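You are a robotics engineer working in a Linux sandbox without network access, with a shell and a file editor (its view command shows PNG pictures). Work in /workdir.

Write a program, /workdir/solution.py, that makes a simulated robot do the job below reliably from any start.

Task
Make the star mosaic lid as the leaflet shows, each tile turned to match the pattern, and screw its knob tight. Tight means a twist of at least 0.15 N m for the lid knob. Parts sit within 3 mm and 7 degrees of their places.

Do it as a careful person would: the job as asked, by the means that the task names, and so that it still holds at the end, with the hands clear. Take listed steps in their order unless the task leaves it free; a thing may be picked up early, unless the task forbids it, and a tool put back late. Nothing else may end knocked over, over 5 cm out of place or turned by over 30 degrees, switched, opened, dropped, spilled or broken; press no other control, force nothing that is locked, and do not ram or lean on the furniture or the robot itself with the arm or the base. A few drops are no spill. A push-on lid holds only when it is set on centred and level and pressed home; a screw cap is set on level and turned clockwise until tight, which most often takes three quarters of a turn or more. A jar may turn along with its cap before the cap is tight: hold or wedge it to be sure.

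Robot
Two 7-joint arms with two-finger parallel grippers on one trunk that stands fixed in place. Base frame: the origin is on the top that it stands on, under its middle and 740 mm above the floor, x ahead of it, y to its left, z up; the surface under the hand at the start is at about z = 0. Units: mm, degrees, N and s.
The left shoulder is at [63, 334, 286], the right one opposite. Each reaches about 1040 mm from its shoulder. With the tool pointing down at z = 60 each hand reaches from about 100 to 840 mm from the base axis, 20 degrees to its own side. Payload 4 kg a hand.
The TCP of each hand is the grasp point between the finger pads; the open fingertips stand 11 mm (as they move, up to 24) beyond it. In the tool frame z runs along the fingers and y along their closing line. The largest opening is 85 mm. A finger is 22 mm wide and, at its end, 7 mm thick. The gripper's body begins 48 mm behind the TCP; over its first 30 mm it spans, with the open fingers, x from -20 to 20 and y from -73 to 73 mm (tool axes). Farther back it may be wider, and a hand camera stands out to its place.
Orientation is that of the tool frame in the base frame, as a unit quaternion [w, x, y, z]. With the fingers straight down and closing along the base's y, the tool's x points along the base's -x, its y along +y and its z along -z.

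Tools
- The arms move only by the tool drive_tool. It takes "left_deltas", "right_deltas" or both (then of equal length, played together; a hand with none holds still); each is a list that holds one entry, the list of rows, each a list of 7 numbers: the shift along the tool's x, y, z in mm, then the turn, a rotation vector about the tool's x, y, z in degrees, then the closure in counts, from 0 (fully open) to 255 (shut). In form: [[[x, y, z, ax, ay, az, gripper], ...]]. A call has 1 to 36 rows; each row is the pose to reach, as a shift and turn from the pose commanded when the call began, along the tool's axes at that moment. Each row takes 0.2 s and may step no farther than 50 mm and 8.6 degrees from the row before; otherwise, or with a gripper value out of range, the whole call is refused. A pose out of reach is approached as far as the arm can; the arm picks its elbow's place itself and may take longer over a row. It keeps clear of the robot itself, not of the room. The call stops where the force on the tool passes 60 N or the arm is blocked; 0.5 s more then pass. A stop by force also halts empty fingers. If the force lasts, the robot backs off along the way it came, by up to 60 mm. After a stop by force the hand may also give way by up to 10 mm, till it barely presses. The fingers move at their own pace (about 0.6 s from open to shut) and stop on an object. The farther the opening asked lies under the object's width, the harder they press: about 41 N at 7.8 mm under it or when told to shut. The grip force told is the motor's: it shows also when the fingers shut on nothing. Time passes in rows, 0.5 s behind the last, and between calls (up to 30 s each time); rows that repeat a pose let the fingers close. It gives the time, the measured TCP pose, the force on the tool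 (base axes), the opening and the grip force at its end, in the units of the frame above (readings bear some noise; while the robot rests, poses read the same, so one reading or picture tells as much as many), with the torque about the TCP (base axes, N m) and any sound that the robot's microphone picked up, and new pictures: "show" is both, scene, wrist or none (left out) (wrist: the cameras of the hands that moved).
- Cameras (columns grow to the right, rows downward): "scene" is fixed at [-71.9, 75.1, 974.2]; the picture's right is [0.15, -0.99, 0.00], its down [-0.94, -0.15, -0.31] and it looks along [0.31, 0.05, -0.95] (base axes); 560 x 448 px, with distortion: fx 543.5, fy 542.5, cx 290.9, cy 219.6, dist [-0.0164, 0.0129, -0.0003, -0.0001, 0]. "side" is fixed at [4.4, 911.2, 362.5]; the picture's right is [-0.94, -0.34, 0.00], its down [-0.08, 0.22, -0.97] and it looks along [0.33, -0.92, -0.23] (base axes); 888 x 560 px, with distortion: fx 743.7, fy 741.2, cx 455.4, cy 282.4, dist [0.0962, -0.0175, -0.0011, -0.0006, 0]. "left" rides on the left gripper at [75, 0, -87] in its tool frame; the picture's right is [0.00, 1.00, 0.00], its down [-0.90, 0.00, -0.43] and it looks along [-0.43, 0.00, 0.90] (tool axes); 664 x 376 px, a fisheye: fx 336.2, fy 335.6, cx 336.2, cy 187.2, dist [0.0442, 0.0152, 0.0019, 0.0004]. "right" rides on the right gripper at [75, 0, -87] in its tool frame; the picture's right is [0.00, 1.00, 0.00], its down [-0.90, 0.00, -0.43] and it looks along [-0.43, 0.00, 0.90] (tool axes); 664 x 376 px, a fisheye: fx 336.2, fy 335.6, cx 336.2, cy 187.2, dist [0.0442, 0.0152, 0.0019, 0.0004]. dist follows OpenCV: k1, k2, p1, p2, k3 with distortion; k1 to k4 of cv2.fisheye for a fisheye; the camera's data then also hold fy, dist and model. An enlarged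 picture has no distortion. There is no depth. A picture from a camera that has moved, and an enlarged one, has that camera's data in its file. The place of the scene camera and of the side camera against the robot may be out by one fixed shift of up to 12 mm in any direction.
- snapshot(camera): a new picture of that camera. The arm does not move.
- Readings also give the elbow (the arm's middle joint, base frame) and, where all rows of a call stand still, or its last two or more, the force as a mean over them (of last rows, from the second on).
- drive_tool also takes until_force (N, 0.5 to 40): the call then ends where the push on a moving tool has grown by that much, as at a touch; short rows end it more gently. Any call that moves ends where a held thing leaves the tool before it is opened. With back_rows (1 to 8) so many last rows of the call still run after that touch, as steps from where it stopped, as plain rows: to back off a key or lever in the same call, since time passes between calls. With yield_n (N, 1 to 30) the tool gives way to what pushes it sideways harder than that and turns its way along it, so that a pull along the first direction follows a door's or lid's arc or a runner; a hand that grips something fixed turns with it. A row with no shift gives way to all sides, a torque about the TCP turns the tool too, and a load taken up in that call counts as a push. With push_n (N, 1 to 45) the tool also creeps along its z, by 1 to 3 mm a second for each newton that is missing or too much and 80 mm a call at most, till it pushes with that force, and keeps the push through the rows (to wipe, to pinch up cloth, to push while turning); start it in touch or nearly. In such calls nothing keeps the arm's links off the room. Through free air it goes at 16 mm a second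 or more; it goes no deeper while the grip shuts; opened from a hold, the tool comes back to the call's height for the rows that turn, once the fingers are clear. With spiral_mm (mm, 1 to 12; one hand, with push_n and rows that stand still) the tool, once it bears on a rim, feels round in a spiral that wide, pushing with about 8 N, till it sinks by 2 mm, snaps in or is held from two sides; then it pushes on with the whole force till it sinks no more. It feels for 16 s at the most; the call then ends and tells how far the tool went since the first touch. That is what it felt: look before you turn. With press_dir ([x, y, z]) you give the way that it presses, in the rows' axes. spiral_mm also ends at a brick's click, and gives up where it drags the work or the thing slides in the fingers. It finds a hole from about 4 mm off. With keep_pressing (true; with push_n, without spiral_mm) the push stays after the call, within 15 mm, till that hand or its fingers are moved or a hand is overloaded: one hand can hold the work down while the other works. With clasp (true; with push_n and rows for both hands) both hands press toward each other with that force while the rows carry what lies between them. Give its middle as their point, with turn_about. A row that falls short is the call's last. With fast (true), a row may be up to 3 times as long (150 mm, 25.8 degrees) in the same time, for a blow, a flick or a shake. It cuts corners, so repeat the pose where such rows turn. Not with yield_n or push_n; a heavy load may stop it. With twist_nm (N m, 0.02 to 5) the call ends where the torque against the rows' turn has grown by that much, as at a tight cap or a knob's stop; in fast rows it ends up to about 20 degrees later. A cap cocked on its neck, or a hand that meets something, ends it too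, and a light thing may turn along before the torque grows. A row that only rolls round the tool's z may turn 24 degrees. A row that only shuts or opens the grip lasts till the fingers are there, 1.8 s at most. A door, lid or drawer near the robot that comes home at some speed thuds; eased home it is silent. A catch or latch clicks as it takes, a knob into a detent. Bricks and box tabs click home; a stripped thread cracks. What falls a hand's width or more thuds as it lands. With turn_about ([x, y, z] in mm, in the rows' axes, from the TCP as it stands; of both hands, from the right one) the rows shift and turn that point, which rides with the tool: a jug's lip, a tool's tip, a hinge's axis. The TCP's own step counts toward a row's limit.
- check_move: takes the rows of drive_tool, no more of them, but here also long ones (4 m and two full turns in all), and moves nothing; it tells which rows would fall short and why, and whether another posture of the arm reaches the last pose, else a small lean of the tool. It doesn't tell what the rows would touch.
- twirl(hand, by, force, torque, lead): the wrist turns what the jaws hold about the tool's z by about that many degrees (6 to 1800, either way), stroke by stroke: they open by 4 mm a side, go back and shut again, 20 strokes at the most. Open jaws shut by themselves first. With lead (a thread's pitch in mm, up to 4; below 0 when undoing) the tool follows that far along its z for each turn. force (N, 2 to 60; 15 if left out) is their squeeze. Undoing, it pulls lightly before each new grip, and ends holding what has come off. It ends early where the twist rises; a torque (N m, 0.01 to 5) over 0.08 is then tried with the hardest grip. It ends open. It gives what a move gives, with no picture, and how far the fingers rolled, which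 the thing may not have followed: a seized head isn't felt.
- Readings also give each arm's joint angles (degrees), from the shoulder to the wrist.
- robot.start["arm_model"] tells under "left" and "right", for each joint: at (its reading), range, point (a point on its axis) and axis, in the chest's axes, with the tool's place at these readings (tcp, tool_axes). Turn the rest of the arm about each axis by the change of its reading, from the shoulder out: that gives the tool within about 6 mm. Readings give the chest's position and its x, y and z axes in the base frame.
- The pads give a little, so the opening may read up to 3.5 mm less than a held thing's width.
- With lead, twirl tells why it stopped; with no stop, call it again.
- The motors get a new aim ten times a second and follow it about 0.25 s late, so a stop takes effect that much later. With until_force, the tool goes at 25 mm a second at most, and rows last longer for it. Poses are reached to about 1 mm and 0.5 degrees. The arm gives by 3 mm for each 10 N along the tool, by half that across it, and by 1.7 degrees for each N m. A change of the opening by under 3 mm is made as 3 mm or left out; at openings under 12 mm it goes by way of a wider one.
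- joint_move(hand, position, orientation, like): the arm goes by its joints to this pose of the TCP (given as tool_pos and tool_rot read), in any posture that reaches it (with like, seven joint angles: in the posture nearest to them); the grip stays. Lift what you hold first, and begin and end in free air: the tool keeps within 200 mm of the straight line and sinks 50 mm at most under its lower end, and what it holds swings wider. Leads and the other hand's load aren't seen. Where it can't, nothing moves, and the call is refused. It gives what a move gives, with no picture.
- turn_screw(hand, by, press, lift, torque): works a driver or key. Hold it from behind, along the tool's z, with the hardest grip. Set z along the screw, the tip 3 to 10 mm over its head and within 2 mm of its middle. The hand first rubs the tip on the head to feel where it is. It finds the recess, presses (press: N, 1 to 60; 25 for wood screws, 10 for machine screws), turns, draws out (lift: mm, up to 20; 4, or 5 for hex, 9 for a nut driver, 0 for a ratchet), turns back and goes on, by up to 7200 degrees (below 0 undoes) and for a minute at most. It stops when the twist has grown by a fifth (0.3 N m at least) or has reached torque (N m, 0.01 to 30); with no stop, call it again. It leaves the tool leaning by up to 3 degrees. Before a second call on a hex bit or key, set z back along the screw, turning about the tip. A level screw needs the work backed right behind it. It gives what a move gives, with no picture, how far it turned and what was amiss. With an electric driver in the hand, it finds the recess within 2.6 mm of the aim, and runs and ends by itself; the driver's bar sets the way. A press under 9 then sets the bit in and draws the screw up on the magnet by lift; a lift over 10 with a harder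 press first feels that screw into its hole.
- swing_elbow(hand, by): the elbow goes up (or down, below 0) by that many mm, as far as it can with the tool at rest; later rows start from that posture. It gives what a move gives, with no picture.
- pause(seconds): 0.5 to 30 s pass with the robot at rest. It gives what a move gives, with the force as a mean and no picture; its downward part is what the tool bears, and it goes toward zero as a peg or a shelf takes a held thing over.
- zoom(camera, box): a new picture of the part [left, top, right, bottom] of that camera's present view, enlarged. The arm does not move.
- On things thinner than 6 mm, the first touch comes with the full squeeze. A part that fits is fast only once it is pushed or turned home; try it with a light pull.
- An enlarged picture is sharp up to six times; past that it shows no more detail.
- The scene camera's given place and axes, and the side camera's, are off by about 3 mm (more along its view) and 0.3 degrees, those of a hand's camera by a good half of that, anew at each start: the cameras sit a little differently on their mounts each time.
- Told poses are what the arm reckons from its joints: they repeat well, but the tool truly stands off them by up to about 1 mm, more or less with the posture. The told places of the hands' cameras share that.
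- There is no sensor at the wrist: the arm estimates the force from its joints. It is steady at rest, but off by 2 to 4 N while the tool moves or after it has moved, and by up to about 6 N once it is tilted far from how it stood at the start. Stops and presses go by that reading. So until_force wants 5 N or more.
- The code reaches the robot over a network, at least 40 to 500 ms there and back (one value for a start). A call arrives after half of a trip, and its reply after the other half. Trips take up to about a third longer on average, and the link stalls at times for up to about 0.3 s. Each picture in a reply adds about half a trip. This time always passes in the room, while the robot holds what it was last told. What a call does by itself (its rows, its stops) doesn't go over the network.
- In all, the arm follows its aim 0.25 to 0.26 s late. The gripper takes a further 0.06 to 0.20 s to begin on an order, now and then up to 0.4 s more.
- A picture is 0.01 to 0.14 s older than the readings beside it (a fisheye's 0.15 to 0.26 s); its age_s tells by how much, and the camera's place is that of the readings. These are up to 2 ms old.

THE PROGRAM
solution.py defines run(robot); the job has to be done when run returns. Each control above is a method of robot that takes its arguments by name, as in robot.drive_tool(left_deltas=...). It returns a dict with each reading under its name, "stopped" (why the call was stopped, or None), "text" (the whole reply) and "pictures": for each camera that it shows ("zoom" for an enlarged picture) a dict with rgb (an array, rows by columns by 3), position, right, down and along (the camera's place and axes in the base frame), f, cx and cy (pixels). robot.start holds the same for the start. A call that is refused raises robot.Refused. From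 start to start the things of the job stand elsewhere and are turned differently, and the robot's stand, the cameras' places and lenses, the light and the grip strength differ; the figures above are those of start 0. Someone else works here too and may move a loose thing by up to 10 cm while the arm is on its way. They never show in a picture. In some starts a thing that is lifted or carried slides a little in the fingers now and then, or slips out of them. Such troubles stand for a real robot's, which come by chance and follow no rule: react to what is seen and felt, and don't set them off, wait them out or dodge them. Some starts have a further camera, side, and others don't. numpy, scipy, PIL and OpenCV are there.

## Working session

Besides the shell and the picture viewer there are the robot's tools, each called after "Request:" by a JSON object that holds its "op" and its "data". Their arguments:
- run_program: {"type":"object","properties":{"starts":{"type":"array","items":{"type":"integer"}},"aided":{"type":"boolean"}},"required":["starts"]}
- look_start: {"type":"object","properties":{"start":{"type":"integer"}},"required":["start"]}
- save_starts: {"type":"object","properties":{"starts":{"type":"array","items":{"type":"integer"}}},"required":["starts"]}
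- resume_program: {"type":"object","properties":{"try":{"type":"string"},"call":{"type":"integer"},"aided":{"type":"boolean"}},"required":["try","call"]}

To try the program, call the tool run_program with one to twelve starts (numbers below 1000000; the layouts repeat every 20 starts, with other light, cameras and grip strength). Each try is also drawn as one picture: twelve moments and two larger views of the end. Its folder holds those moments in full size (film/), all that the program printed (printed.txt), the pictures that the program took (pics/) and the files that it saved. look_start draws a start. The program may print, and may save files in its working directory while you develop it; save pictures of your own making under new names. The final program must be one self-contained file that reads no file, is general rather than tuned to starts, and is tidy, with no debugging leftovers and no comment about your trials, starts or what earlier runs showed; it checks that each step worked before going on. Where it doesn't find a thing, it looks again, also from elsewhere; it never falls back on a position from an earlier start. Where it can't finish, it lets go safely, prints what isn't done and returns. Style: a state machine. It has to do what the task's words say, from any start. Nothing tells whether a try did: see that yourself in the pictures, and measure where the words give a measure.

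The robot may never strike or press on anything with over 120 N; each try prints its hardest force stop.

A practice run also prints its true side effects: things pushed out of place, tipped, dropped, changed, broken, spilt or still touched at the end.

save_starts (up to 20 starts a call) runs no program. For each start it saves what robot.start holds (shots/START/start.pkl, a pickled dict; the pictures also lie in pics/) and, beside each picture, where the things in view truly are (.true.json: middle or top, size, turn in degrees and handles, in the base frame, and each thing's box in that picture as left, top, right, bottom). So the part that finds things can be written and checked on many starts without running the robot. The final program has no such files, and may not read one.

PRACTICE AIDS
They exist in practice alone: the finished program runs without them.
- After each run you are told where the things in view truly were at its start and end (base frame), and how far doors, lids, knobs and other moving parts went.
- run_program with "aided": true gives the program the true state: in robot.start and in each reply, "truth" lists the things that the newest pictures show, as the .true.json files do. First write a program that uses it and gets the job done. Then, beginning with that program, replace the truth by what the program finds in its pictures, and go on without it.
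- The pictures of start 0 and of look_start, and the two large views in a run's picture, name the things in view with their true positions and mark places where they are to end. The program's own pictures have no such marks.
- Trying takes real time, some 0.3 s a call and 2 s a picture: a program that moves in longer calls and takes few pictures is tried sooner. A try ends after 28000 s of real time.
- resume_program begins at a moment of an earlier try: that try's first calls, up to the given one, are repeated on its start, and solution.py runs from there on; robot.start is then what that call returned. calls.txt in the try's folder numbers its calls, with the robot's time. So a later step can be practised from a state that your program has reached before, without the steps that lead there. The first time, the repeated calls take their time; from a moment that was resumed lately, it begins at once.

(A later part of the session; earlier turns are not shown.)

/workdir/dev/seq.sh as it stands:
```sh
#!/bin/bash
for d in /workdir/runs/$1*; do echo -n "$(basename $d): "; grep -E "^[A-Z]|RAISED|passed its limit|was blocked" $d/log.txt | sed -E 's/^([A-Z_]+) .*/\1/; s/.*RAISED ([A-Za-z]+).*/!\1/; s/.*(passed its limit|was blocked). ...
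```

```bash
cd /workdir; W=1500 dev/seq.sh 019; cat dev/log.sh
```

```text
019_start20: ...............FINISH 

019_start22: .........SEEK GRASP SURVEY ......FINISH 

019_start23: .......SEEK GRASP SURVEY ..SEEK GRASP SURVEY ......FINISH 

019_start24: ...............FINISH 

019_start25: ...............FINISH 

019_start26: ..SEEK GRASP BRING INSERT BRING INSERT CHECK ............FINISH 

019_start33: .....SEEK SEEK GRASP RESCUE SET_DOWN LOCATE ...LOCATE NUDGE CHECK LOCATE RESCUE DRAG_FREE LOCATE RESCUE DRAG_FREE LOCATE RESCUE DRAG_FREE LOCATE RESCUE DRAG_FREE LOCATE RESCUE DRAG_FREE LOCATE RESCUE DRAG_FREE LOCATE RESCUE DRAG_FREE LOCATE RESCUE DRAG_FREE LOCATE RESCUE DRAG_FREE !GiveUp FINISH 

019_start35: ...SEEK GRASP SURVEY ............FINISH 

019_start36: .......SEEK GRASP !FORCE SURVEY SEEK GRASP SURVEY ........FINISH 

019_start39: ....SEEK SURVEY ... !slip LOCATE RESCUE SET_DOWN LOCATE SEEK GRASP BRING INSERT !Slipped RECOVER CHECK .......FINISH 

#!/bin/bash
# usage: log.sh run [from [to]]  -- compact
d=/workdir/runs/$1; [ -d $d ] || d=$(ls -d /workdir/runs/$1*| head -1); f=$d/log.txt
sed -n "${2:-1},${3:-100000}p" $f | sed -E "s/\.0([],])/\1/g; s/, /,/g; s/'until_force': /uf/; s/ t=[0-9.]+//; s/stopped in row ([0-9]+) \((left|right) hand\): the force on the tool changed by as much as.*/touch@\1/; s/  +/ /g" | cut -c1-${W:-200}
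```

View /workdir/runs/019_start33/film.png

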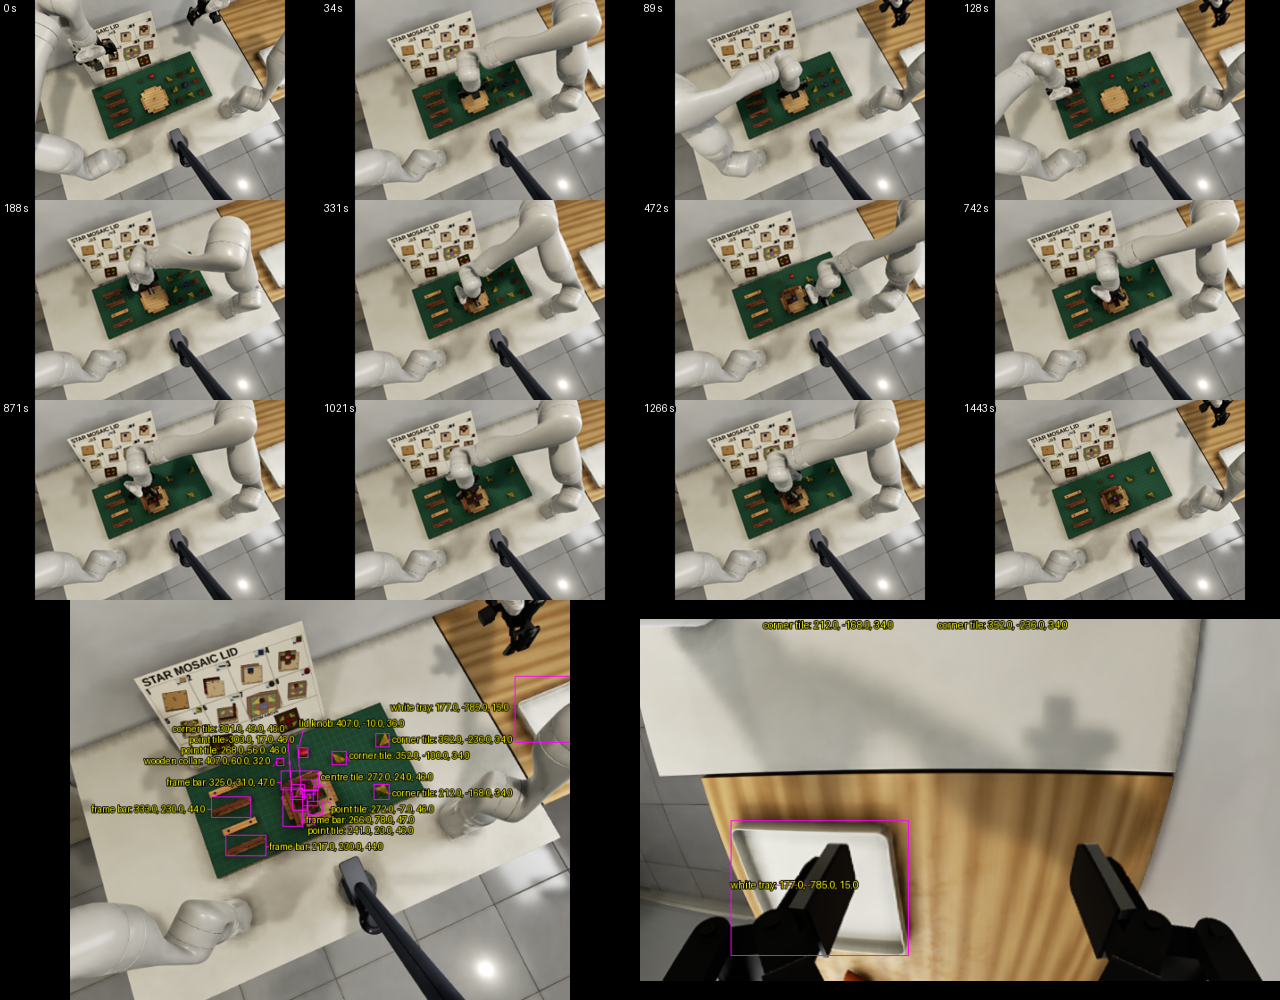

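```bash
cd /workdir; grep -n -E "^[A-Z]" runs/019_start33/log.txt | sed -n 26,75p | tr '\n' ';'; echo; n=$(grep -n "^BRING far left" runs/019_start33/log.txt | head -1 | cut -d: -f1); W=190 dev/log.sh 019_start33 $n $((n+100))
```

```text
243:INSERT left point tile;248:CHECK left point tile;256:SEEK right point tile;265:SEEK right point tile;270:GRASP right point tile;271:RESCUE right point tile;284:SET_DOWN right point tile;291:LOCATE right point tile;311:SEEK right point tile;317:GRASP right point tile;321:BRING right point tile;328:INSERT right point tile;335:CHECK right point tile;344:SEEK near point tile;353:GRASP near point tile;357:BRING near point tile;364:INSERT near point tile;370:CHECK near point tile;380:SEEK far left corner tile;389:GRASP far left corner tile;395:BRING far left corner tile;401:INSERT far left corner tile;406:CHECK far left corner tile;429:LOCATE far left corner tile;447:NUDGE far left corner tile;455:CHECK far left corner tile;478:LOCATE far left corner tile;496:RESCUE far left corner tile;498:DRAG_FREE far left corner tile;506:LOCATE far left corner tile;526:RESCUE far left corner tile;528:DRAG_FREE far left corner tile;538:LOCATE far left corner tile;558:RESCUE far left corner tile;562:DRAG_FREE far left corner tile;569:LOCATE far left corner tile;589:RESCUE far left corner tile;591:DRAG_FREE far left corner tile;598:LOCATE far left corner tile;618:RESCUE far left corner tile;620:DRAG_FREE far left corner tile;627:LOCATE far left corner tile;647:RESCUE far left corner tile;649:DRAG_FREE far left corner tile;655:LOCATE far left corner tile;675:RESCUE far left corner tile;677:DRAG_FREE far left corner tile;684:LOCATE far left corner tile;704:RESCUE far left corner tile;706:DRAG_FREE far left corner tile;
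BRING far left corner tile
 #303 r n=4 d=[0.3,0.1,-52,0,-0,-0,255] -> p=[281.9,-99.4,112.7] F=[0.9,-1.2,0.3] w=30.0 j=[22,23,-30,125,20,36,-67]
 #304 r n=7 d=[18.8,-154.2,-1,0.1,-0.2,0.4,255] -> p=[300.6,55.5,113.1] F=[0.5,-0.6,1.1] w=30.0 j=[40,36,-28,100,22,49,-78]
 #306 zoom right
 fit corner tile n=63 lid:[28.77 28.68 40.51 -0.13 -0.4 0.04] vs guess:[ 0.23 0.04 0.62 -0. -0.17 0.01] e=0.69 c=0.82
 lid moved [-0.11 -0.78 0. 0. -0. 0.2 ] e=0.58
INSERT far left corner tile
 #307 r n=2 d=[-0.2,0.9,0,0.1,-0.2,-0.1,255] -> p=[300.7,53.9,113.7] F=[1.1,-0.6,-0.2] w=30.0 j=[39,36,-28,100,21,49,-77]
 #308 r n=13 d=[-0.1,-0.2,25.2,0,0,0,255] {uf9.0} -> p=[300.4,53.9,89] F=[0.8,-0.5,1.1] w=30.0 j=[40,38,-27,102,23,45,-78]
 #309 r n=2 d=[0.9,-0.9,-0,0,0,0,255] {uf9.0} -> p=[300.9,55,88.1] F=[1,-0.3,0.9] w=30.0 j=[40,38,-27,102,23,45,-78]
 #310 r n=2 d=[0,0,0,0,0,0,144] -> p=[301,55,88.2] F=[0.9,-0.5,1.2] w=36.7 j=[40,38,-27,102,23,45,-78]
CHECK far left corner tile
 #311 r n=2 d=[-0.2,-0.1,-25.9,0,0,0,144] -> p=[301.4,54.8,114.7] F=[0.3,-0.2,-0.5] w=36.7 j=[39,36,-28,100,21,49,-77]
 #312 r n=2 d=[0,0,0,0,0,0,0] -> p=[301.3,55.1,114.2] F=[0.2,0,-0.5] w=85.2 j=[39,36,-28,100,21,49,-77]
 #313 r n=1 d=[-28.4,29.4,-9.8,-0.1,0.4,0,0] -> p=[272.6,25.5,124.3] F=[0.7,-0.6,0.5] w=85.2 j=[39,31,-28,108,20,46,-78]
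 #315 zoom right
 lid moved [-0.1 0.52 0. 0. 0. 0.1 ] e=0.75
 fit corner tile n=25 lid:[27.44 30.23 2.03 -1. 1.41 0.62] vs guess:[-1.76 1.03 2.03 -1. 1.41 0.62] e=0.46 c=0.74
 fit point tile n=25 lid:[30.36 -3.17 -0.24 0.16 0.31 -0.29] vs guess:[ 0.06 -0.37 -0.24 0.16 0.31 -0.29] e=0.82 c=0.99
 fit point tile n=25 lid:[-3.59 30.74 -0.78 0.62 -0.01 89.71] vs guess:[ 0.44 0.79 -0.78 0.39 -0.41 -0.29] e=0.76 c=0.96
 fit point tile n=25 lid:[ -0.62 -30.92 -0.07 0.68 -0.21 -90.43] vs guess:[-0.08 0.18 -0.07 0.57 0.3 -0.43] e=0.82 c=0.99
 fit point tile n=25 lid:[-31.65 -1.6 -0.68 -0.34 0.1 179.89] vs guess:[ 0.65 0.8 -0.68 0.06 0.21 -0.11] e=0.84 c=0.96
 #316 r n=2 d=[0.1,0.1,-50.8,0,-0,0,0] -> p=[272.9,26.1,175.8] F=[0.8,0,-0.2] w=85.2 j=[37,26,-30,103,16,55,-75]
 #317 r JOINT -> p=[272.7,26.3,175.1] j=[37,26,-31,103,16,55,45] like=[39,32,-30,105,22,48,40] 
 #318 r n=2 d=[0.1,-0.1,51,0.1,-0.1,0.1,0] -> p=[271.5,26.2,123.3] F=[0,-1.3,-0.1] w=85.2 j=[39,31,-28,107,20,47,42]
 #320 zoom right
 lid moved [ 0.21 -0.02 0. 0. -0. -0.31] e=0.66
 fit corner tile n=25 lid:[30.01 32.3 -1.62 0.05 0.63 0.52] vs guess:[ 0.81 3.1 -1.62 0.05 0.63 0.52] e=0.43 c=0.68
 #321 r n=2 d=[-0,0,-51,0,0,-0,0] -> p=[273.2,26.7,175.4] F=[0.6,-0.5,-0.2] w=85.2 j=[37,26,-31,103,16,55,45]
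 #322 r JOINT -> p=[273.2,26.6,174.9] j=[34,28,-36,103,19,55,162] like=[39,32,-30,105,22,48,160] 
 #323 r n=2 d=[0.4,0.2,50.8,0.1,0,0.2,0] -> p=[271.6,26.3,123.7] F=[0.4,-1.1,0.6] w=85.2 j=[36,32,-33,107,23,47,158]
 #325 zoom right
 lid moved [-0.01 -0.21 0. 0. 0. 0.15] e=0.59
 fit corner tile n=25 lid:[29.87 31.27 1.17 -1.49 1.02 1.16] vs guess:[ 0.67 2.07 1.17 -1.49 1.02 1.16] e=0.36 c=0.56
LOCATE far left corner tile
 #326 r n=2 d=[-0.1,-0.1,-50.9,-0,0,0,0] -> p=[272.5,26,175.1] F=[0.6,-2,0.8] w=85.2 j=[34,27,-35,103,19,55,162]
 #327 r JOINT -> p=[308.2,65.1,174.5] j=[35,34,-36,93,22,60,163] like=[38,32,-30,105,22,48,162] 
 #328 r n=1 d=[0,-0.2,20.4,0.1,-0.1,0.2,0] -> p=[308.3,65,154.3] F=[-0.2,-0.8,1.8] w=85.2 j=[36,35,-35,95,23,57,162]
 #330 snapshot right
 #331 r n=1 d=[0,-0,-20.5,-0,-0,0,0] -> p=[307.6,64.4,174.5] F=[1,-1.6,-0.1] w=85.2 j=[35,34,-36,94,22,60,162]
 #332 r JOINT -> p=[294.7,61.4,175.1] j=[43,30,-24,96,14,57,-102] like=[39,32,-30,105,22,48,-110] 
 #333 r n=1 d=[-0.1,0,21,-0.1,0.1,-0,0] -> p=[294.5,61.9,153.8] F=[0.5,0.3,0.1] w=85.2 j=[44,32,-23,97,14,54,-102]
 #335 snapshot right
 #336 r n=1 d=[-0.1,-0,-21.2,-0,-0,-0,0] -> p=[294.8,61.6,175.6] F=[1.5,-1.1,0.3] w=85.2 j=[43,30,-23,95,13,58,-102]
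 #337 r JOINT -> p=[298.4,48.1,175] j=[41,29,-24,97,14,57,-11] like=[38,32,-30,105,22,48,-18] 
 #338 r n=1 d=[-0.5,-0,20.9,-0.1,-0.1,-0.2,0] -> p=[298,47.6,153.4] F=[1.2,-0.6,0.7] w=85.2 j=[42,30,-24,99,14,53,-11]
 #340 snapshot right
 #341 r n=1 d=[0,-0,-20.7,0,0,0,0] -> p=[298.3,47.1,175.3] F=[0.2,-0.9,-0.1] w=85.2 j=[41,29,-24,98,14,57,-10]
 #342 r JOINT -> p=[311.7,51.2,174.7] j=[41,30,-22,96,13,57,81] like=[37,32,-30,105,22,48,73] 
 #343 r n=1 d=[-0.1,0.1,20.6,0.1,-0,-0.2,0] -> p=[312,51.6,154.6] F=[0.1,-0.3,0.4] w=85.2 j=[42,32,-22,97,14,55,81]
 #345 snapshot right
 hunt corner tile about [303. 56.] mid=[300.48 53.63 53.31] x=[ 0.96 -0.1 -0.26] up=[0.28 0.46 0.84] score=1.09 (5.7s)
NUDGE far left corner tile
 #346 r n=1 d=[11.2,-3.8,40.4,-0.3,-0.1,-0,0] -> p=[300.8,53.9,114.3] F=[1.6,-0.1,0.6] w=85.2 j=[44,35,-21,101,16,48,78]
 #347 r n=2 d=[0,0,0,0,0,0,255] -> p=[299.9,54,113.8] F=[1.6,-0.4,1.1] w=0.0 j=[44,34,-21,101,16,48,77]
 #348 r n=5 d=[-0.5,-0,7.8,0,0,-0,255] -> p=[300.7,53.1,106.4] F=[1.3,-1.1,1.2] w=0.0 j=[44,35,-21,101,16,46,77]
 #349 r n=2 d=[0.4,0.3,1.8,0,0,-0,255] -> p=[300.5,53.1,104.2] F=[2.2,-0.8,1.6] w=0.0 j=[44,35,-21,101,16,46,77]
 #350 r n=14 d=[0,0,27.9,0,0,0,255] {uf6.0} -> p=[301.3,54.3,86.3] F=[1.7,-0.8,0.4] w=0.0 j=[44,37,-20,102,18,44,76] STOP touch@13
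 #351 r n=5 d=[-0.6,2.2,-0,-0,0,2.3,255] {'push_n': 9.0} -> p=[302.1,56.5,84.9] F=[0,-1,8.9] w=0.0 j=[45,38,-20,102,17,43,74]
 #352 r n=2 d=[0,0.1,-19.2,0,-0,-0,255] -> p=[302.5,55.5,99.4] F=[0.6,0,0.1] w=0.0 j=[44,36,-20,101,16,46,75]
CHECK far left corner tile
 #353 r n=1 d=[0,0,-14.7,-0,0,0,255] -> p=[302,55.8,114.7] F=[-0.4,-1.4,-0.7] w=0.0 j=[44,35,-21,100,16,48,76]
 #354 r n=2 d=[0,0,0,0,0,0,0] -> p=[302,55.8,114.2] F=[-0.1,-2,0] w=85.2 j=[44,35,-21,100,16,48,75]
 #355 r n=1 d=[8.7,-40.7,-9.9,0.1,-0.1,0,0] -> p=[273.4,25.6,124.6] F=[0.7,0.1,0.3] w=85.2 j=[43,30,-22,108,15,45,74]
 #357 zoom right
 lid moved [ 0.01 -0.08 0. 0. 0. -0.18] e=0.72
 fit corner tile n=25 lid:[32.01 29.71 1.54 -3.14 -1. 0.22] vs guess:[ 2.81 0.51 1.54 -3.14 -1. 0.22] e=0.49 c=0.76
 fit point tile n=25 lid:[30.36 -3.37 0.09 0.64 0.3 -0.55] vs guess:[ 0.06 -0.57 0.09 0.64 0.3 -0.55] e=0.78 c=0.98
 fit point tile n=25 lid:[-3.1 30.53 -0.5 0.05 0.04 90.4 ] vs guess:[ 0.23 0.3 -0.5 0.05 -0.01 0.4 ] e=0.78 c=0.99
 fit point tile n=25 lid:[ -0.52 -31.25 -0.37 -0.16 0.79 -90.72] vs guess:[ 0.25 0.28 -0.37 -0.6 0.4 -0.72] e=0.88 c=0.98
 fit point tile n=25 lid:[-30.99 -1.68 -0.3 -1.88 -0.69 179.84] vs guess:[-0.01 0.88 -0.3 -0.44 1.2 -0.15] e=0.83 c=0.99
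 #358 r n=2 d=[0.1,0.1,-50.9,-0,0,0,0] -> p=[272.4,26.1,175.8] F=[0.9,-0.8,0.4] w=85.2 j=[41,25,-24,104,12,54,76]
 #359 r JOINT -> p=[272.8,26,174.6] j=[43,25,-23,104,12,54,-163] like=[39,32,-30,105,22,48,-170] 
 #360 r n=2 d=[-0,0.2,50.5,-0.2,0.1,0.4,0] -> p=[272.3,26.2,124.4] F=[-0.2,-0.8,0.2] w=85.2 j=[48,29,-16,107,10,45,-162]
 #362 zoom right
 lid moved [0.09 0.27 0. 0. 0. 0.1 ] e=0.66
 fit corner tile n=25 lid:[30.68 29.27 1.97 -1.36 0.35 1.4 ] vs guess:[ 1.48 0.07 1.97 -1.36 0.35 1.4 ] e=0.35 c=0.60
 #363 r n=2 d=[-0.1,0.4,-50.3,0,0,-0,0] -> p=[272.5,26.1,175.1] F=[0.4,-0.9,-0.5] w=85.2 j=[47,24,-16,104,8,54,-160]
 #364 r JOINT -> p=[272.6,26.5,174.6] j=[38,26,-30,103,16,55,-47] like=[39,32,-30,105,22,48,-52] 
 #365 r n=2 d=[0.3,0.3,50.5,-0,0.1,0.1,0] -> p=[273,26.3,124.2] F=[0.8,-0.2,0.4] w=85.2 j=[40,31,-28,107,19,47,-50]
 #367 zoom right
 lid moved [-0.29 0.04 0. 0. 0. 0.2 ] e=0.70
 fit corner tile n=25 lid:[27.27 30.16 2.15 -0.94 1.2 -1.3 ] vs guess:[-1.93 0.96 2.15 -0.94 1.2 -1.3 ] e=0.49 c=0.84
LOCATE far left corner tile
 #368 r n=2 d=[0,0,-50.4,0,0,-0,0] -> p=[273.3,25.9,175.2] F=[-0.2,1,-0.4] w=85.2 j=[38,26,-30,103,16,55,-46]
 #369 r JOINT -> p=[294,52.4,175] j=[42,29,-25,97,14,57,-44] like=[39,32,-30,105,22,48,-51] 
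 #370 r n=1 d=[-0,0.4,20.9,-0.1,0.2,0,0] -> p=[294.3,51.4,154.1] F=[-0.3,-0.6,0.1] w=85.2 j=[42,31,-24,99,15,54,-45]
 #372 snapshot right
 #373 r n=1 d=[0,0,-21,0,0,-0,0] -> p=[294,52.1,175.7] F=[0.7,-0.2,0.3] w=85.2 j=[42,29,-25,97,14,57,-44]
 #374 r JOINT -> p=[307.2,47.9,175.3] j=[40,29,-24,96,14,57,48] like=[37,32,-30,105,22,48,41] 
 #375 r n=1 d=[-0.2,0.2,21.2,0.2,0.1,-0.1,0] -> p=[308.1,47.2,153.7] F=[-0.2,-0.8,2.4] w=85.2 j=[40,31,-24,98,15,54,48]
 #377 snapshot right
 #378 r n=1 d=[0.1,-0.1,-21.3,-0,-0,-0,0] -> p=[307.8,48,175.1] F=[0.6,0.1,-0.9] w=85.2 j=[40,30,-25,96,14,57,48]
 #379 r JOINT -> p=[311.9,61.5,175.3] j=[42,31,-23,94,13,58,138] like=[37,32,-30,105,22,48,130] 
 #380 r n=1 d=[0.1,-0.2,21.2,0.1,-0.1,-0.2,0] -> p=[312,61.2,153.8] F=[0.8,-1,0.4] w=85.2 j=[42,32,-22,95,14,55,138]
 #382 snapshot right
 #383 r n=1 d=[0,0,-21.1,-0,-0,0,0] -> p=[311.3,60.7,175] F=[0.6,0,0.4] w=85.2 j=[42,31,-23,94,14,58,138]
 #384 r JOINT -> p=[298.3,65.4,174.9] j=[42,31,-25,94,15,58,-135] like=[39,32,-30,105,22,48,-142] 
 #385 r n=1 d=[-0.1,-0.1,20.8,-0.1,0.1,-0.2,0] -> p=[298.7,65.7,153.8] F=[0.1,-1.2,0.8] w=85.2 j=[43,33,-24,96,16,55,-135]
 #387 snapshot right
 hunt corner tile about [303. 57.] mid=[300.12 52.71 53.19] x=[ 0.97 -0.07 -0.23] up=[0.23 0.45 0.86] score=1.06 (5.4s)
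```

```bash
cd /workdir; n=$(grep -n "passed its limit" runs/019_start36/log.txt | head -1 | cut -d: -f1); W=220 dev/log.sh 019_start36 $((n-20)) $((n+8))
```

```text
 #241 l n=2 d=[0,0,0,0,0,0,0] -> p=[290.7,-25.9,110.3] F=[0.8,1.8,-0.5] w=85.3 j=[38,33,-27,106,20,45,104]
 #242 l n=1 d=[-31.6,0.6,-13.9,-0,-0.3,-0,0] -> p=[323.1,-24.5,124.5] F=[1.9,3,-1.8] w=85.3 j=[35,34,-27,102,20,49,108]
 #244 zoom left
 lid moved [-0.12 0.07 0. 0. -0. -0.03] e=0.77
 fit point tile n=25 lid:[ -31.56 -1.17 0.11 -0.54 -0.03 -179.47] vs guess:[ 0.56 0.37 0.11 0.02 -0.35 0.53] e=0.86 c=1.00
 fit point tile n=25 lid:[30.99 -2.98 -0.5 -0.1 1.07 0.16] vs guess:[ 0.69 -0.18 -0.5 -0.1 1.07 0.16] e=0.84 c=0.99
 fit point tile n=25 lid:[-2.65 30.44 -0.2 -0.12 0.4 89.91] vs guess:[ 0.14 -0.15 -0.2 0.18 0.34 -0.09] e=0.78 c=0.98
 fit point tile n=25 lid:[ -0.41 -31.33 0.06 -0.52 -0.01 -89.88] vs guess:[ 0.33 0.39 0.06 -0.32 -0.34 0.12] e=0.92 c=0.99
SEEK far left corner tile
 #245 l n=2 d=[-0.1,0.1,-50.7,-0,0,0,0] -> p=[323.2,-25.1,175.7] F=[0.6,1.4,0] w=85.3 j=[33,29,-30,98,17,57,111]
 #246 l JOINT -> p=[399.9,520.5,289.9] j=[-42,13,-15,95,4,72,116] like=[-49,32,-30,105,22,48,99] 
 #247 r JOINT -> p=[330,-148.5,174.7] j=[2,17,-39,119,14,49,41] like=[14,32,-30,105,22,48,36] 
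 #248 r n=3 d=[-0.5,0.1,60.5,0.2,-0,0,0] -> p=[329.6,-149,114.7] F=[-0.8,-0.8,0.8] w=85.3 j=[8,24,-34,124,22,38,34]
 #249 r n=2 d=[0,0,0,0,0,0,117] -> p=[329.6,-149.1,114.9] F=[-0.7,-0.8,0.8] w=46.4 j=[8,24,-34,124,22,38,34]
 #251 zoom right
 search ['corner tile'] 0.98@[11,-125,0]
 fit corner tile n=9 lid:[ 10.26 -124.89 -11.77 0.03 -0. 0.23] vs guess:[-0. -0.98 0.2 0.05 0. 0.08] e=0.85 c=0.99
GRASP far left corner tile
 #252 r n=1 d=[-0.1,2.3,20.2,-0.1,0.1,-0.1,117] -> p=[332,-149.4,93.8] F=[-0.1,2.4,0.4] w=46.4 j=[10,27,-31,125,24,34,31]
 #253 r n=11 d=[0.2,0,32.3,0,-0,-0,117] {uf9.0} -> p=[332.3,-149.4,62.2] F=[0.2,0.2,1.8] w=46.4 j=[14,31,-26,127,29,28,27]
 #254 r n=2 d=[0,0,0,0,0,0,255] -> p=[333,-148.7,64.9] F=[-0.3,1.7,1.2] w=0.0 j=[13,31,-27,126,29,29,28] STOP stopped in row 2 (right hand): the force on the tool passed its limit at 60 N (the readings are from after the
 KEYS {'stops so far': '1,the hardest at 60 N'}
 #255 r n=2 d=[0,0,0,0,0,0,117] -> p=[333.1,-148.6,65.3] F=[-0.7,1.6,1.2] w=46.4 j=[13,31,-27,126,29,29,28]
 KEYS {'stops so far': '1,the hardest at 60 N'}
 #256 r n=4 d=[-0.1,-0.1,-49.6,0,0,0,117] -> p=[332.7,-148.5,115.4] F=[-1.7,1,0.9] w=46.4 j=[8,24,-34,123,22,38,34]
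 KEYS {'stops so far': '1,the hardest at 60 N'}
SURVEY far left corner tile
 #257 r n=2 d=[-0.2,0,-59.6,0,0,0,117] -> p=[333.4,-149,174.6] F=[0.1,1.9,2.1] w=46.4 j=[2,17,-38,118,14,49,41]
 KEYS {'stops so far': '1,the hardest at 60 N'}
```

```bash
cd /workdir; grep -n -A3 '"far left"' dev/src_v1/e_job.py dev/src_v2/e_job.py; ls runs/018_start1; grep -A3 '"far left"' runs/018_start1/solution.py 2>/dev/null
for d in runs/01[4689]*; do echo -n "$(basename $d): "; awk '/^INSERT far left/{p=1} p&&/^CHECK far left/{c++} p&&c==1&&/fit corner/{print; exit}' $d/log.txt | sed -E 's/ +/ /g; s/vs guess.*\] e=/e=/' | tr '\n' ' '; grep -E "^[A-Z]+ far left" $d/log.txt | cut -d' ' -f1 | cut -c1-3| tr '\n' ' ' | cut -c1-80; echo; done
```

```text
dev/src_v1/e_job.py:46:        corner("far left", 0, ANY_WAY, BAR.height, [(-1.8, -1.8, 15), (-0.2, -0.2, 15)]),
dev/src_v1/e_job.py-47-        corner("far right", 270, ACROSS_Y, CORNER.height,
dev/src_v1/e_job.py-48-               [(-1.5, -4, 17), (0.6, -4, 17), (0.6, -4, 4), (0.4, 0, 4)]),
dev/src_v1/e_job.py-49-        corner("near left", 90, ACROSS_X, CORNER.height,
--
dev/src_v2/e_job.py:57:        corner("far left", 0, ANY_WAY, BAR.height, [(-1.8, -1.8, 15), (-0.2, -0.2, 15)]),
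dev/src_v2/e_job.py-58-        corner("far right", 270, ACROSS_Y, CORNER.height,
dev/src_v2/e_job.py-59-               [(-1.5, -4, 17), (0.6, -4, 17), (0.6, -4, 4), (0.4, 0, 4)]),
dev/src_v2/e_job.py-60-        corner("near left", 90, ACROSS_X, CORNER.height,
calls.txt
film
film.png
hunts.pkl
log.txt
looks.pkl
pics
printed.txt
rec.pkl
snaps.pkl
solution.py
        corner("far left", 0, ANY_WAY, BAR.height, [(-1.8, -1.8, 15), (-0.2, -0.2, 15)]),
        corner("far right", 270, ACROSS_Y, CORNER.height,
               [(-1.5, -5, 17), (0.6, -5, 17), (0.6, -5, 4), (0.4, 0, 4)]),
        corner("near left", 90, ACROSS_X, CORNER.height,
014_start0:  fit corner tile n=9 lid:[29.61 29.93 -0.27 0.79 0.41 -0.54] e=0.79 c=0.96 SEE GRA BRI INS REL CHE 

014_start13:  fit corner tile n=9 lid:[29.93 29.68 -0.09 -0.32 -0.25 -0.17] e=0.75 c=0.87 SEE GRA BRI INS REL CHE 

014_start15:  fit corner tile n=9 lid:[30.48 29.93 -0.07 -0.37 0.44 -0.34] e=0.80 c=0.98 SEE GRA BRI INS REL CHE 

014_start17:  fit corner tile n=9 lid:[29.18 31.04 0.68 0.97 0.35 0.22] e=0.93 c=1.00 SEE GRA BRI INS REL CHE 

014_start18:  fit corner tile n=9 lid:[31.79 31.16 -1.35 0.13 -0.11 0.06] e=0.82 c=0.91 SEE GRA BRI INS REL CHE 

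014_start9: 
016_start0:  fit corner tile n=25 lid:[30.26 29.92 0.21 0.71 0.41 -0.74] e=0.81 c=0.89 SEE GRA BRI INS CHE 

016_start1:  fit corner tile n=25 lid:[27.05 34.35 -1.23 1.53 0.01 0.14] e=0.77 c=0.89 SEE GRA BRI INS CHE LOC PRE CHE LOC PRE CHE LOC RES LOC RES LOC RES LOC RES LOC 

016_start17:  fit corner tile n=25 lid:[31.65 26.49 -0.04 -0.08 -0.05 -0.86] e=0.87 c=0.99 SEE GRA BRI REC LOC RES LOC SEE GRA BRI INS CHE 

016_start18:  fit corner tile n=25 lid:[26.58 32.82 0.13 0.77 0.1 -0.05] e=0.78 c=0.97 SEE GRA BRI INS CHE 

016_start2:  fit corner tile n=25 lid:[32.98 26.88 -0.27 0.16 -0. 0.41] e=0.81 c=0.99 SEE GRA BRI INS CHE LOC PRE CHE 

016_start4:  fit corner tile n=25 lid:[33.49 26.91 -0.37 0.24 -0.08 -0.1 ] e=0.94 c=1.00 SEE GRA BRI INS CHE LOC PRE CHE LOC PRE CHE LOC RES LOC RES LOC RES LOC RES LOC 

016_start5:  fit corner tile n=25 lid:[33.5 27.45 -0.1 0.38 -0.34 0.26] e=0.86 c=1.00 SEE GRA BRI INS CHE 

016_start6:  fit corner tile n=25 lid:[33.71 26.69 -0.35 0.47 -1.68 0.23] e=0.84 c=0.99 SEE GRA BRI INS CHE LOC PRE CHE 

016_start7:  fit corner tile n=25 lid:[28.06 29.35 -0.01 0.4 0.23 -1.16] e=0.93 c=0.99 SEE GRA BRI INS CHE 

016_start9:  fit corner tile n=25 lid:[26.34 32.55 -0.44 0.7 1.39 0.91] e=0.78 c=0.92 SEE GRA BRI INS CHE 

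018_start1:  fit corner tile n=25 lid:[30.81 29.08 -0.03 -0.12 0.02 0.01] e=0.78 c=0.93 SEE GRA BRI INS CHE 

018_start10:  fit corner tile n=25 lid:[29.6 30. -0.82 0.05 0.34 -0.11] e=0.80 c=1.00 SEE GRA SUR SEE GRA BRI INS CHE 

018_start11:  fit corner tile n=25 lid:[29.49 30.32 -0.5 0.22 0.24 -0.21] e=0.87 c=0.90 SEE GRA BRI INS CHE 

018_start12:  fit corner tile n=25 lid:[30.25 30.31 -0.31 -0.52 0.33 -0.04] e=0.81 c=0.99 SEE GRA BRI INS CHE 

018_start14:  fit corner tile n=25 lid:[31.39 29.98 1.77 -0.51 -1.66 -0.55] e=0.80 c=1.00 SEE GRA BRI INS CHE 

018_start17:  fit corner tile n=25 lid:[29.61 30.08 0.13 0.91 0.67 0.52] e=0.92 c=1.00 SEE GRA BRI INS CHE 

018_start18:  fit corner tile n=25 lid:[28.67 30.51 -0.17 0.43 0.67 0.45] e=0.79 c=0.98 SEE GRA BRI INS CHE 

018_start7:  fit corner tile n=25 lid:[29.36 30.11 0.36 0.65 0.46 -1. ] e=0.94 c=0.99 SEE GRA BRI INS CHE 

018_start8:  fit corner tile n=25 lid:[31.73 30.4 0.81 1.22 -0.06 1.58] e=0.47 c=0.81 SEE GRA BRI REC LOC SEE GRA BRI REC LOC SEE GRA BRI INS CHE LOC RES LOC RES LOC 

018_start9:  fit corner tile n=25 lid:[29.88 30.65 -0.02 0.47 1.15 0.04] e=0.81 c=0.99 SEE GRA BRI INS CHE 

019_start20:  fit corner tile n=25 lid:[28.09 29.32 -1.71 -0.47 0.45 -2.33] e=0.75 c=0.90 SEE GRA BRI INS CHE 

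019_start22:  fit corner tile n=25 lid:[29.57 28.61 -0.27 0.26 -0.25 -0.08] e=0.84 c=0.95 SEE GRA BRI INS CHE 

019_start23:  fit corner tile n=25 lid:[28.9 29.7 0.17 0.61 0.82 0.45] e=0.81 c=0.99 SEE GRA SUR SEE GRA BRI INS CHE 

019_start24:  fit corner tile n=25 lid:[28.25 30.52 -0.27 1.04 1.25 -1.57] e=0.85 c=0.90 SEE GRA BRI INS CHE 

019_start25:  fit corner tile n=25 lid:[27.36 29.87 0.18 1.54 0.81 -0.16] e=0.90 c=0.89 SEE GRA BRI INS CHE 

019_start26:  fit corner tile n=25 lid:[28.91 30.35 0.09 0.43 0.24 0.06] e=0.84 c=0.84 SEE GRA BRI INS CHE 

019_start33:  fit corner tile n=25 lid:[27.44 30.23 2.03 -1. 1.41 0.62] e=0.46 c=0.74 SEE GRA BRI INS CHE LOC NUD CHE LOC RES LOC RES LOC RES LOC RES LOC RES LOC RES 

019_start35:  fit corner tile n=25 lid:[27.33 29.47 -0.08 0.01 -0.31 -1.08] e=0.97 c=0.99 SEE GRA BRI INS CHE 

019_start36:  fit corner tile n=25 lid:[28.91 27.35 -0.9 -0.54 1.16 1.6 ] e=0.81 c=0.99 SEE GRA SUR SEE GRA SUR SEE GRA BRI INS CHE 

019_start39:  fit corner tile n=25 lid:[30.01 29.54 0.2 0.62 0.36 0.36] e=0.83 c=0.99 SEE GRA BRI REC LOC RES LOC SEE GRA BRI INS REC CHE 
```

```bash
cd /workdir; for d in runs/01[89]*; do awk -v d=$(basename $d) '/^GRASP/{buf=$0; g=1; next} g&&/^  #/{s=$0; sub(/ t=[0-9.]+/,"",s); sub(/ j=.*/,"",s); sub(/d=\[[^]]*\]/,"",s); buf=buf"\n"s} g&&/^[A-Z]/{ if($1=="SURVEY") print d" "buf; g=0}' $d/log.txt; done | cut -c1-150
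```

```text
018_start10 GRASP far left corner tile
  #265 l n=1   -> p=[281.4, -49.3, 94.0] F=[-0.5, -0.4, -1.4] w=46.0
  #266 l n=11  {'until_force': 9.0} -> p=[282.0, -50.0, 61.9] F=[-0.3, -1.5, -0.6] w=46.0
  #267 l n=2   -> p=[282.6, -51.2, 64.6] F=[0.4, -1.8, 0.9] w=0.0
  #268 l n=2   -> p=[282.6, -51.3, 64.5] F=[0.0, -1.7, -0.2] w=46.0
  #269 l n=4   -> p=[282.6, -50.8, 115.0] F=[0.4, 0.2, -1.4] w=46.0
018_start11 GRASP left point tile
  #177 r n=1   -> p=[351.9, -168.1, 94.7] F=[-2.3, -0.3, -0.9] w=46.0
  #178 r n=13  {'until_force': 9.0} -> p=[352.7, -168.4, 57.3] F=[-0.4, 0.8, -0.8] w=46.0
  #179 r n=2   -> p=[352.3, -167.4, 57.0] F=[0.2, -0.5, 0.0] w=46.0
  #180 r n=2   -> p=[352.7, -167.3, 58.3] F=[1.1, -1.3, -0.3] w=46.0
  #181 r n=2   -> p=[352.7, -167.7, 58.1] F=[0.9, -2.9, 0.2] w=0.0
  #182 r n=2   -> p=[352.7, -167.7, 58.1] F=[0.9, -2.8, 0.3] w=46.4
  #183 r n=4   -> p=[352.2, -168.3, 113.1] F=[-2.2, -1.2, -1.7] w=46.4
018_start12 GRASP far right corner tile
  #292 r n=1   -> p=[262.1, -117.1, 94.6] F=[-2.6, 0.1, -1.3] w=46.0
  #293 r n=12  {'until_force': 9.0} -> p=[262.1, -117.2, 61.0] F=[-0.7, 0.7, -2.2] w=46.0
  #294 r n=2   -> p=[262.1, -117.2, 61.1] F=[-0.8, 0.8, -2.4] w=0.0
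  #295 r n=2   -> p=[262.1, -117.2, 61.1] F=[-0.7, 0.7, -2.3] w=46.5
  #296 r n=4   -> p=[261.8, -117.6, 114.6] F=[-1.1, -0.8, -4.0] w=46.5
019_start22 GRASP near left corner tile
  #307 r n=1   -> p=[351.7, -285.8, 94.9] F=[-1.5, 0.1, -0.7] w=46.5
  #308 r n=12  {'until_force': 9.0} -> p=[352.6, -285.7, 61.2] F=[-0.3, 0.7, -0.1] w=46.5
  #309 r n=2   -> p=[352.6, -285.7, 61.2] F=[-0.3, 0.7, -0.2] w=46.5
  #310 r n=2   -> p=[351.2, -286.3, 61.3] F=[-0.1, -0.2, 0.1] w=46.5
  #311 r n=2   -> p=[351.0, -286.3, 61.2] F=[-0.9, -1.4, -0.6] w=0.0
  #312 r n=2   -> p=[351.0, -286.3, 61.2] F=[-0.9, -1.4, -0.6] w=45.6
  #313 r n=4   -> p=[351.2, -286.5, 114.1] F=[-1.5, -0.5, -1.4] w=45.6
019_start23 GRASP far left corner tile
  #258 r n=1   -> p=[281.5, -99.2, 94.0] F=[-1.3, 0.3, -0.2] w=46.4
  #259 r n=11  {'until_force': 9.0} -> p=[282.4, -99.5, 62.3] F=[-0.1, -1.4, 0.5] w=46.4
  #260 r n=2   -> p=[283.1, -98.8, 64.9] F=[-1.2, -1.0, 8.2] w=0.0
  #261 r n=2   -> p=[283.1, -98.9, 65.0] F=[-0.8, -1.2, 1.3] w=46.0
  #262 r n=4   -> p=[283.0, -99.2, 112.9] F=[-0.4, 0.3, 0.4] w=46.0
019_start23 GRASP near left corner tile
  #339 r n=1   -> p=[352.5, -99.3, 94.7] F=[0.7, -1.9, 0.0] w=46.4
  #340 r n=12  {'until_force': 9.0} -> p=[352.4, -100.1, 61.6] F=[0.0, -0.5, -0.9] w=46.4
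  #341 r n=2   -> p=[352.4, -99.1, 61.5] F=[0.6, -0.6, -1.7] w=46.4
  #342 r n=2   -> p=[352.4, -99.2, 61.5] F=[0.5, -0.5, -1.7] w=46.4
  #343 r n=2   -> p=[352.4, -99.2, 61.5] F=[0.6, -0.5, -1.7] w=0.0
  #344 r n=2   -> p=[352.4, -99.2, 61.5] F=[0.5, -0.4, -1.7] w=46.4
  #345 r n=4   -> p=[352.1, -99.6, 115.3] F=[-0.3, -0.7, -0.7] w=46.4
019_start35 GRASP far point tile
  #156 r n=1   -> p=[352.5, -117.7, 94.0] F=[-1.5, 0.4, 1.0] w=46.0
  #157 r n=13  {'until_force': 9.0} -> p=[351.8, -117.6, 57.5] F=[-0.1, 0.4, 0.8] w=46.0
  #158 r n=2   -> p=[351.9, -117.6, 57.7] F=[-0.2, 0.5, 0.9] w=0.0
  #159 r n=2   -> p=[351.9, -117.6, 57.7] F=[-0.2, 0.4, 0.8] w=46.4
  #160 r n=4   -> p=[351.6, -117.7, 112.8] F=[-1.1, 1.1, -1.3] w=46.4
019_start36 GRASP far left corner tile
  #252 r n=1   -> p=[332.0, -149.4, 93.8] F=[-0.1, 2.4, 0.4] w=46.4
  #253 r n=11  {'until_force': 9.0} -> p=[332.3, -149.4, 62.2] F=[0.2, 0.2, 1.8] w=46.4
  #254 r n=2   -> p=[333.0, -148.7, 64.9] F=[-0.3, 1.7, 1.2] w=0.0
  #255 r n=2   -> p=[333.1, -148.6, 65.3] F=[-0.7, 1.6, 1.2] w=46.4
  #256 r n=4   -> p=[332.7, -148.5, 115.4] F=[-1.7, 1.0, 0.9] w=46.4
019_start36 GRASP far left corner tile
  #284 r n=1   -> p=[324.6, -148.9, 94.5] F=[-0.2, 0.8, 1.4] w=46.4
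  #285 r n=12  {'until_force': 9.0} -> p=[324.7, -148.7, 61.6] F=[-0.7, 0.5, 1.9] w=46.4
  #286 r n=2   -> p=[324.8, -148.6, 61.8] F=[-0.7, 0.4, 1.9] w=0.0
  #287 r n=2   -> p=[324.8, -148.6, 61.8] F=[-0.7, 0.5, 2.0] w=46.4
  #288 r n=4   -> p=[324.8, -148.7, 114.8] F=[-0.3, 1.0, 1.6] w=46.8
```

```bash
cd /workdir; awk '/^CHECK far left/{p=1} p' runs/019_start33/log.txt | grep -E "hunt|DRAG|push_n|rescue opt|until_force" | sed -E 's/ t=[0-9.]+//; s/ j=\[[^]]*\]//; s/stopped in row.*/touch/; s/ +/ /g' | cut -c1-170; echo; awk '/^INSERT far left/{p=1} p' runs/018_start8/log.txt | grep -E "hunt|DRAG|push_n|rescue opt|until_force|^[A-Z]" | sed -E 's/ t=[0-9.]+//; s/ j=\[[^]]*\]//; s/stopped in row.*/touch/; s/ +/ /g' | cut -c1-170 | head -40; grep calibrated runs/018_start8/log.txt runs/019_start33/log.txt; python3 -c "import mujoco"
```

```text
 hunt corner tile about [303. 56.] mid=[300.48 53.63 53.31] x=[ 0.96 -0.1 -0.26] up=[0.28 0.46 0.84] score=1.09 (5.7s)
 #350 r n=14 d=[0.0, 0.0, 27.9, 0.0, 0.0, 0.0, 255.0] {'until_force': 6.0} -> p=[301.3, 54.3, 86.3] F=[1.7, -0.8, 0.4] w=0.0 STOP touch
 #351 r n=5 d=[-0.6, 2.2, -0.0, -0.0, 0.0, 2.3, 255.0] {'push_n': 9.0} -> p=[302.1, 56.5, 84.9] F=[0.0, -1.0, 8.9] w=0.0
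 hunt corner tile about [303. 57.] mid=[300.12 52.71 53.19] x=[ 0.97 -0.07 -0.23] up=[0.23 0.45 0.86] score=1.06 (5.4s)
 rescue options 0 (0.6s)
DRAG_FREE far left corner tile
 #392 r n=12 d=[-0.0, 0.1, 23.0, -0.0, 0.0, -0.0, 255.0] {'until_force': 6.0} -> p=[300.4, 53.0, 86.4] F=[0.6, -1.1, 1.4] w=0.0 STOP touch
 #393 r n=9 d=[4.5, 6.6, -0.0, -0.0, 0.0, -0.0, 255.0] {'push_n': 9.0} -> p=[299.2, 50.8, 86.3] F=[5.2, 4.2, 8.9] w=0.0
 hunt corner tile about [296. 46.] mid=[298.56 48.88 54.72] x=[ 0.91 -0.11 -0.41] up=[0.42 0.31 0.85] score=1.24 (5.3s)
 rescue options 0 (0.5s)
DRAG_FREE far left corner tile
 rescue options 0 (0.5s)
 rescue options 0 (0.5s)
 #421 r n=12 d=[0.0, -0.0, 23.0, 0.0, 0.0, -0.0, 255.0] {'until_force': 6.0} -> p=[299.1, 49.4, 90.4] F=[0.3, 0.0, 1.9] w=0.0 STOP touch
 #422 r n=9 d=[-6.4, -4.8, -0.0, -0.0, -0.0, 0.0, 255.0] {'push_n': 9.0} -> p=[304.6, 48.0, 88.8] F=[-2.4, -1.2, 9.2] w=0.0
 hunt corner tile about [306. 48.] mid=[300.03 52.07 53.02] x=[ 0.8 0.08 -0.6 ] up=[ 0.6 -0.12 0.79] score=1.11 (5.4s)
 rescue options 6 (0.5s)
DRAG_FREE far left corner tile
 #450 r n=12 d=[-0.0, -0.1, 23.0, 0.0, 0.0, 0.0, 255.0] {'until_force': 6.0} -> p=[300.5, 51.2, 84.5] F=[-0.1, 0.8, 0.9] w=0.0
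 hunt corner tile about [302. 60.] mid=[299.94 47.74 51.41] x=[ 0.99 0. -0.14] up=[0.12 0.48 0.87] score=1.20 (5.0s)
 rescue options 0 (0.6s)
DRAG_FREE far left corner tile
 #478 r n=13 d=[-0.1, 0.1, 24.3, 0.0, -0.0, -0.0, 255.0] {'until_force': 6.0} -> p=[300.1, 47.6, 79.5] F=[1.0, 0.3, 0.6] w=0.0
 hunt corner tile about [304. 41.] mid=[299.86 48.59 51.35] x=[ 1. 0.03 -0.07] up=[0.05 0.48 0.87] score=1.26 (5.3s)
 rescue options 0 (0.6s)
DRAG_FREE far left corner tile
 #506 r n=13 d=[-0.0, -0.2, 24.5, -0.0, -0.0, -0.0, 255.0] {'until_force': 6.0} -> p=[300.3, 49.0, 80.2] F=[1.5, -1.1, 1.1] w=0.0
 hunt corner tile about [301. 57.] mid=[300.16 48.5 51.36] x=[ 1. 0. -0.07] up=[0.06 0.45 0.89] score=1.24 (5.3s)
 rescue options 0 (0.6s)
DRAG_FREE far left corner tile
 #533 r n=13 d=[-0.0, 0.0, 24.9, -0.0, -0.0, 0.0, 255.0] {'until_force': 6.0} -> p=[300.3, 48.7, 80.5] F=[0.1, -0.6, 0.1] w=0.0
 hunt corner tile about [294. 44.] mid=[299.91 48.24 51.43] x=[ 1. 0.03 -0.09] up=[0.07 0.44 0.89] score=1.20 (5.4s)
 rescue options 0 (0.7s)
DRAG_FREE far left corner tile
 #561 r n=13 d=[-0.1, -0.1, 25.2, -0.0, -0.0, 0.0, 255.0] {'until_force': 6.0} -> p=[299.4, 48.1, 79.4] F=[1.7, -0.9, 0.4] w=0.0
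 hunt corner tile about [308. 47.] mid=[300.09 48.56 51.42] x=[ 1. 0.02 -0.07] up=[0.06 0.45 0.89] score=1.17 (5.3s)
 rescue options 0 (0.6s)
DRAG_FREE far left corner tile
 #589 r n=13 d=[-0.0, -0.1, 25.1, -0.0, -0.0, 0.0, 255.0] {'until_force': 6.0} -> p=[300.3, 49.1, 78.9] F=[1.7, -0.6, 0.6] w=0.0
 hunt corner tile about [295. 55.] mid=[300.06 48.33 52.19] x=[ 0.99 0.03 -0.14] up=[0.11 0.42 0.9 ] score=1.19 (5.6s)
 rescue options 0 (0.7s)
DRAG_FREE far left corner tile

INSERT far left corner tile
 #482 r n=12 d=[0.1, -0.1, 23.9, 0.0, -0.0, -0.0, 255.0] {'until_force': 9.0} -> p=[299.9, 52.2, 88.1] F=[-0.7, -0.1, 0.0] w=29.9
 #483 r n=3 d=[1.6, 1.6, -0.0, 0.0, -0.0, -0.0, 255.0] {'until_force': 9.0} -> p=[301.1, 54.5, 88.5] F=[-0.9, -0.8, 0.5] w=29.9
CHECK far left corner tile
LOCATE far left corner tile
 hunt corner tile about [302. 56.] mid=[299.28 53.04 51.52] x=[ 1. -0.02 -0.04] up=[0.04 0.65 0.76] score=1.15 (6.0s)
RESCUE far left corner tile
 rescue options 0 (0.4s)
DRAG_FREE far left corner tile
 #525 r n=12 d=[0.0, 0.1, 23.0, 0.0, -0.0, -0.0, 255.0] {'until_force': 6.0} -> p=[299.0, 53.2, 89.6] F=[-1.3, 0.0, 0.2] w=0.0 STOP touch
 #526 r n=10 d=[-2.7, 9.6, 0.0, 0.0, 0.0, -0.0, 255.0] {'push_n': 9.0} -> p=[295.1, 58.5, 88.2] F=[2.5, -5.1, 8.1] w=0.0
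LOCATE far left corner tile
 hunt corner tile about [292. 60.] mid=[298.68 52.9 51.3 ] x=[ 1. -0.01 0.01] up=[-0. 0.64 0.77] score=1.11 (6.5s)
RESCUE far left corner tile
 rescue options 0 (0.5s)
DRAG_FREE far left corner tile
 #554 r n=12 d=[-0.1, -0.0, 23.0, 0.0, 0.0, -0.0, 255.0] {'until_force': 6.0} -> p=[298.5, 52.8, 82.6] F=[-0.4, -0.4, -1.4] w=0.0
LOCATE far left corner tile
 hunt corner tile about [299. 43.] mid=[298.65 53.68 45.55] x=[ 1. -0.01 0.01] up=[-0.01 0.03 1. ] score=1.35 (5.7s)
NUDGE far left corner tile
 #582 r n=18 d=[-0.0, 0.0, 35.0, 0.0, 0.0, 0.0, 255.0] {'until_force': 6.0} -> p=[298.8, 53.4, 76.4] F=[0.0, -1.9, 0.3] w=0.0 STOP touch
 #583 r n=6 d=[2.9, 1.5, 0.0, 0.0, 0.0, -0.9, 255.0] {'push_n': 9.0} -> p=[300.7, 55.5, 76.3] F=[-3.2, -2.6, 8.5] w=0.0
CHECK far left corner tile
SEEK far right corner tile
GRASP far right corner tile
 #597 r n=12 d=[-0.5, -0.1, 33.1, 0.0, 0.0, 0.0, 117.0] {'until_force': 9.0} -> p=[351.0, -99.9, 61.1] F=[-0.2, 0.1, 0.1] w=46.0
BRING far right corner tile
INSERT far right corner tile
 #603 r n=12 d=[0.3, 0.2, 22.2, -0.0, 0.0, -0.0, 255.0] {'until_force': 9.0} -> p=[300.2, -10.1, 90.3] F=[0.0, -1.9, 0.7] w=29.9
 #607 r n=3 d=[2.1, -0.0, 0.0, 0.0, 0.0, 0.0, 255.0] {'until_force': 9.0} -> p=[302.1, -9.6, 90.5] F=[0.3, 0.7, -0.4] w=29.9
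 #608 r n=13 d=[0.0, -0.1, 13.0, 0.0, -0.0, -0.0, 255.0] {'until_force': 9.0} -> p=[302.2, -9.3, 77.4] F=[-0.3, 0.4, -0.3] w=29.9
 #609 r n=6 d=[-0.2, -5.0, -0.0, 0.0, 0.0, 0.0, 255.0] {'until_force': 9.0} -> p=[301.9, -4.5, 77.4] F=[-2.2, 0.2, -0.6] w=29.9
CHECK far right corner tile
SEEK near left corner tile
GRASP near left corner tile
 #624 l n=12 d=[-0.1, 0.0, 33.6, -0.0, -0.0, -0.0, 117.0] {'until_force': 9.0} -> p=[212.3, -167.8, 59.4] F=[0.3, 0.2, -0.8] w=46.4
BRING near left corner tile
RECOVER near left corner tile
LOCATE near left corner tile
 hunt corner tile about [ 215. -148.] mid=[ 215.73 -137.49 33.25] x=[ 0.01 1. -0.02] up=[-0.01 0.02 1. ] score=1.70 (5.3s)
runs/018_start8/log.txt:  calibrated right True lid=[270.89  24.72  38.5   -0.02   0.01   0.44] E=[ 73.56  -1.24 -88.44 -19.99 -19.79  88.34] cast=[0.01 0.02]
runs/018_start8/log.txt:  calibrated left True lid=[272.    25.18  39.     0.    -0.     0.1 ] E=[ 74.43  -0.02 -86.4  -20.19 -19.99  88.36] cast=[0.01 0.02]
runs/019_start33/log.txt:  calibrated right True lid=[272.35  25.73  39.1    0.01  -0.01   0.01] E=[ 73.54   0.7  -85.33 -19.99 -20.16  88.29] cast=[ 0.02 -0.02]
runs/019_start33/log.txt:  calibrated left True lid=[272.1   24.96  39.2   -0.01   0.    -0.16] E=[ 75.55   2.73 -90.64 -19.99 -20.02  88.33] cast=[ 0.02 -0.03]
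```

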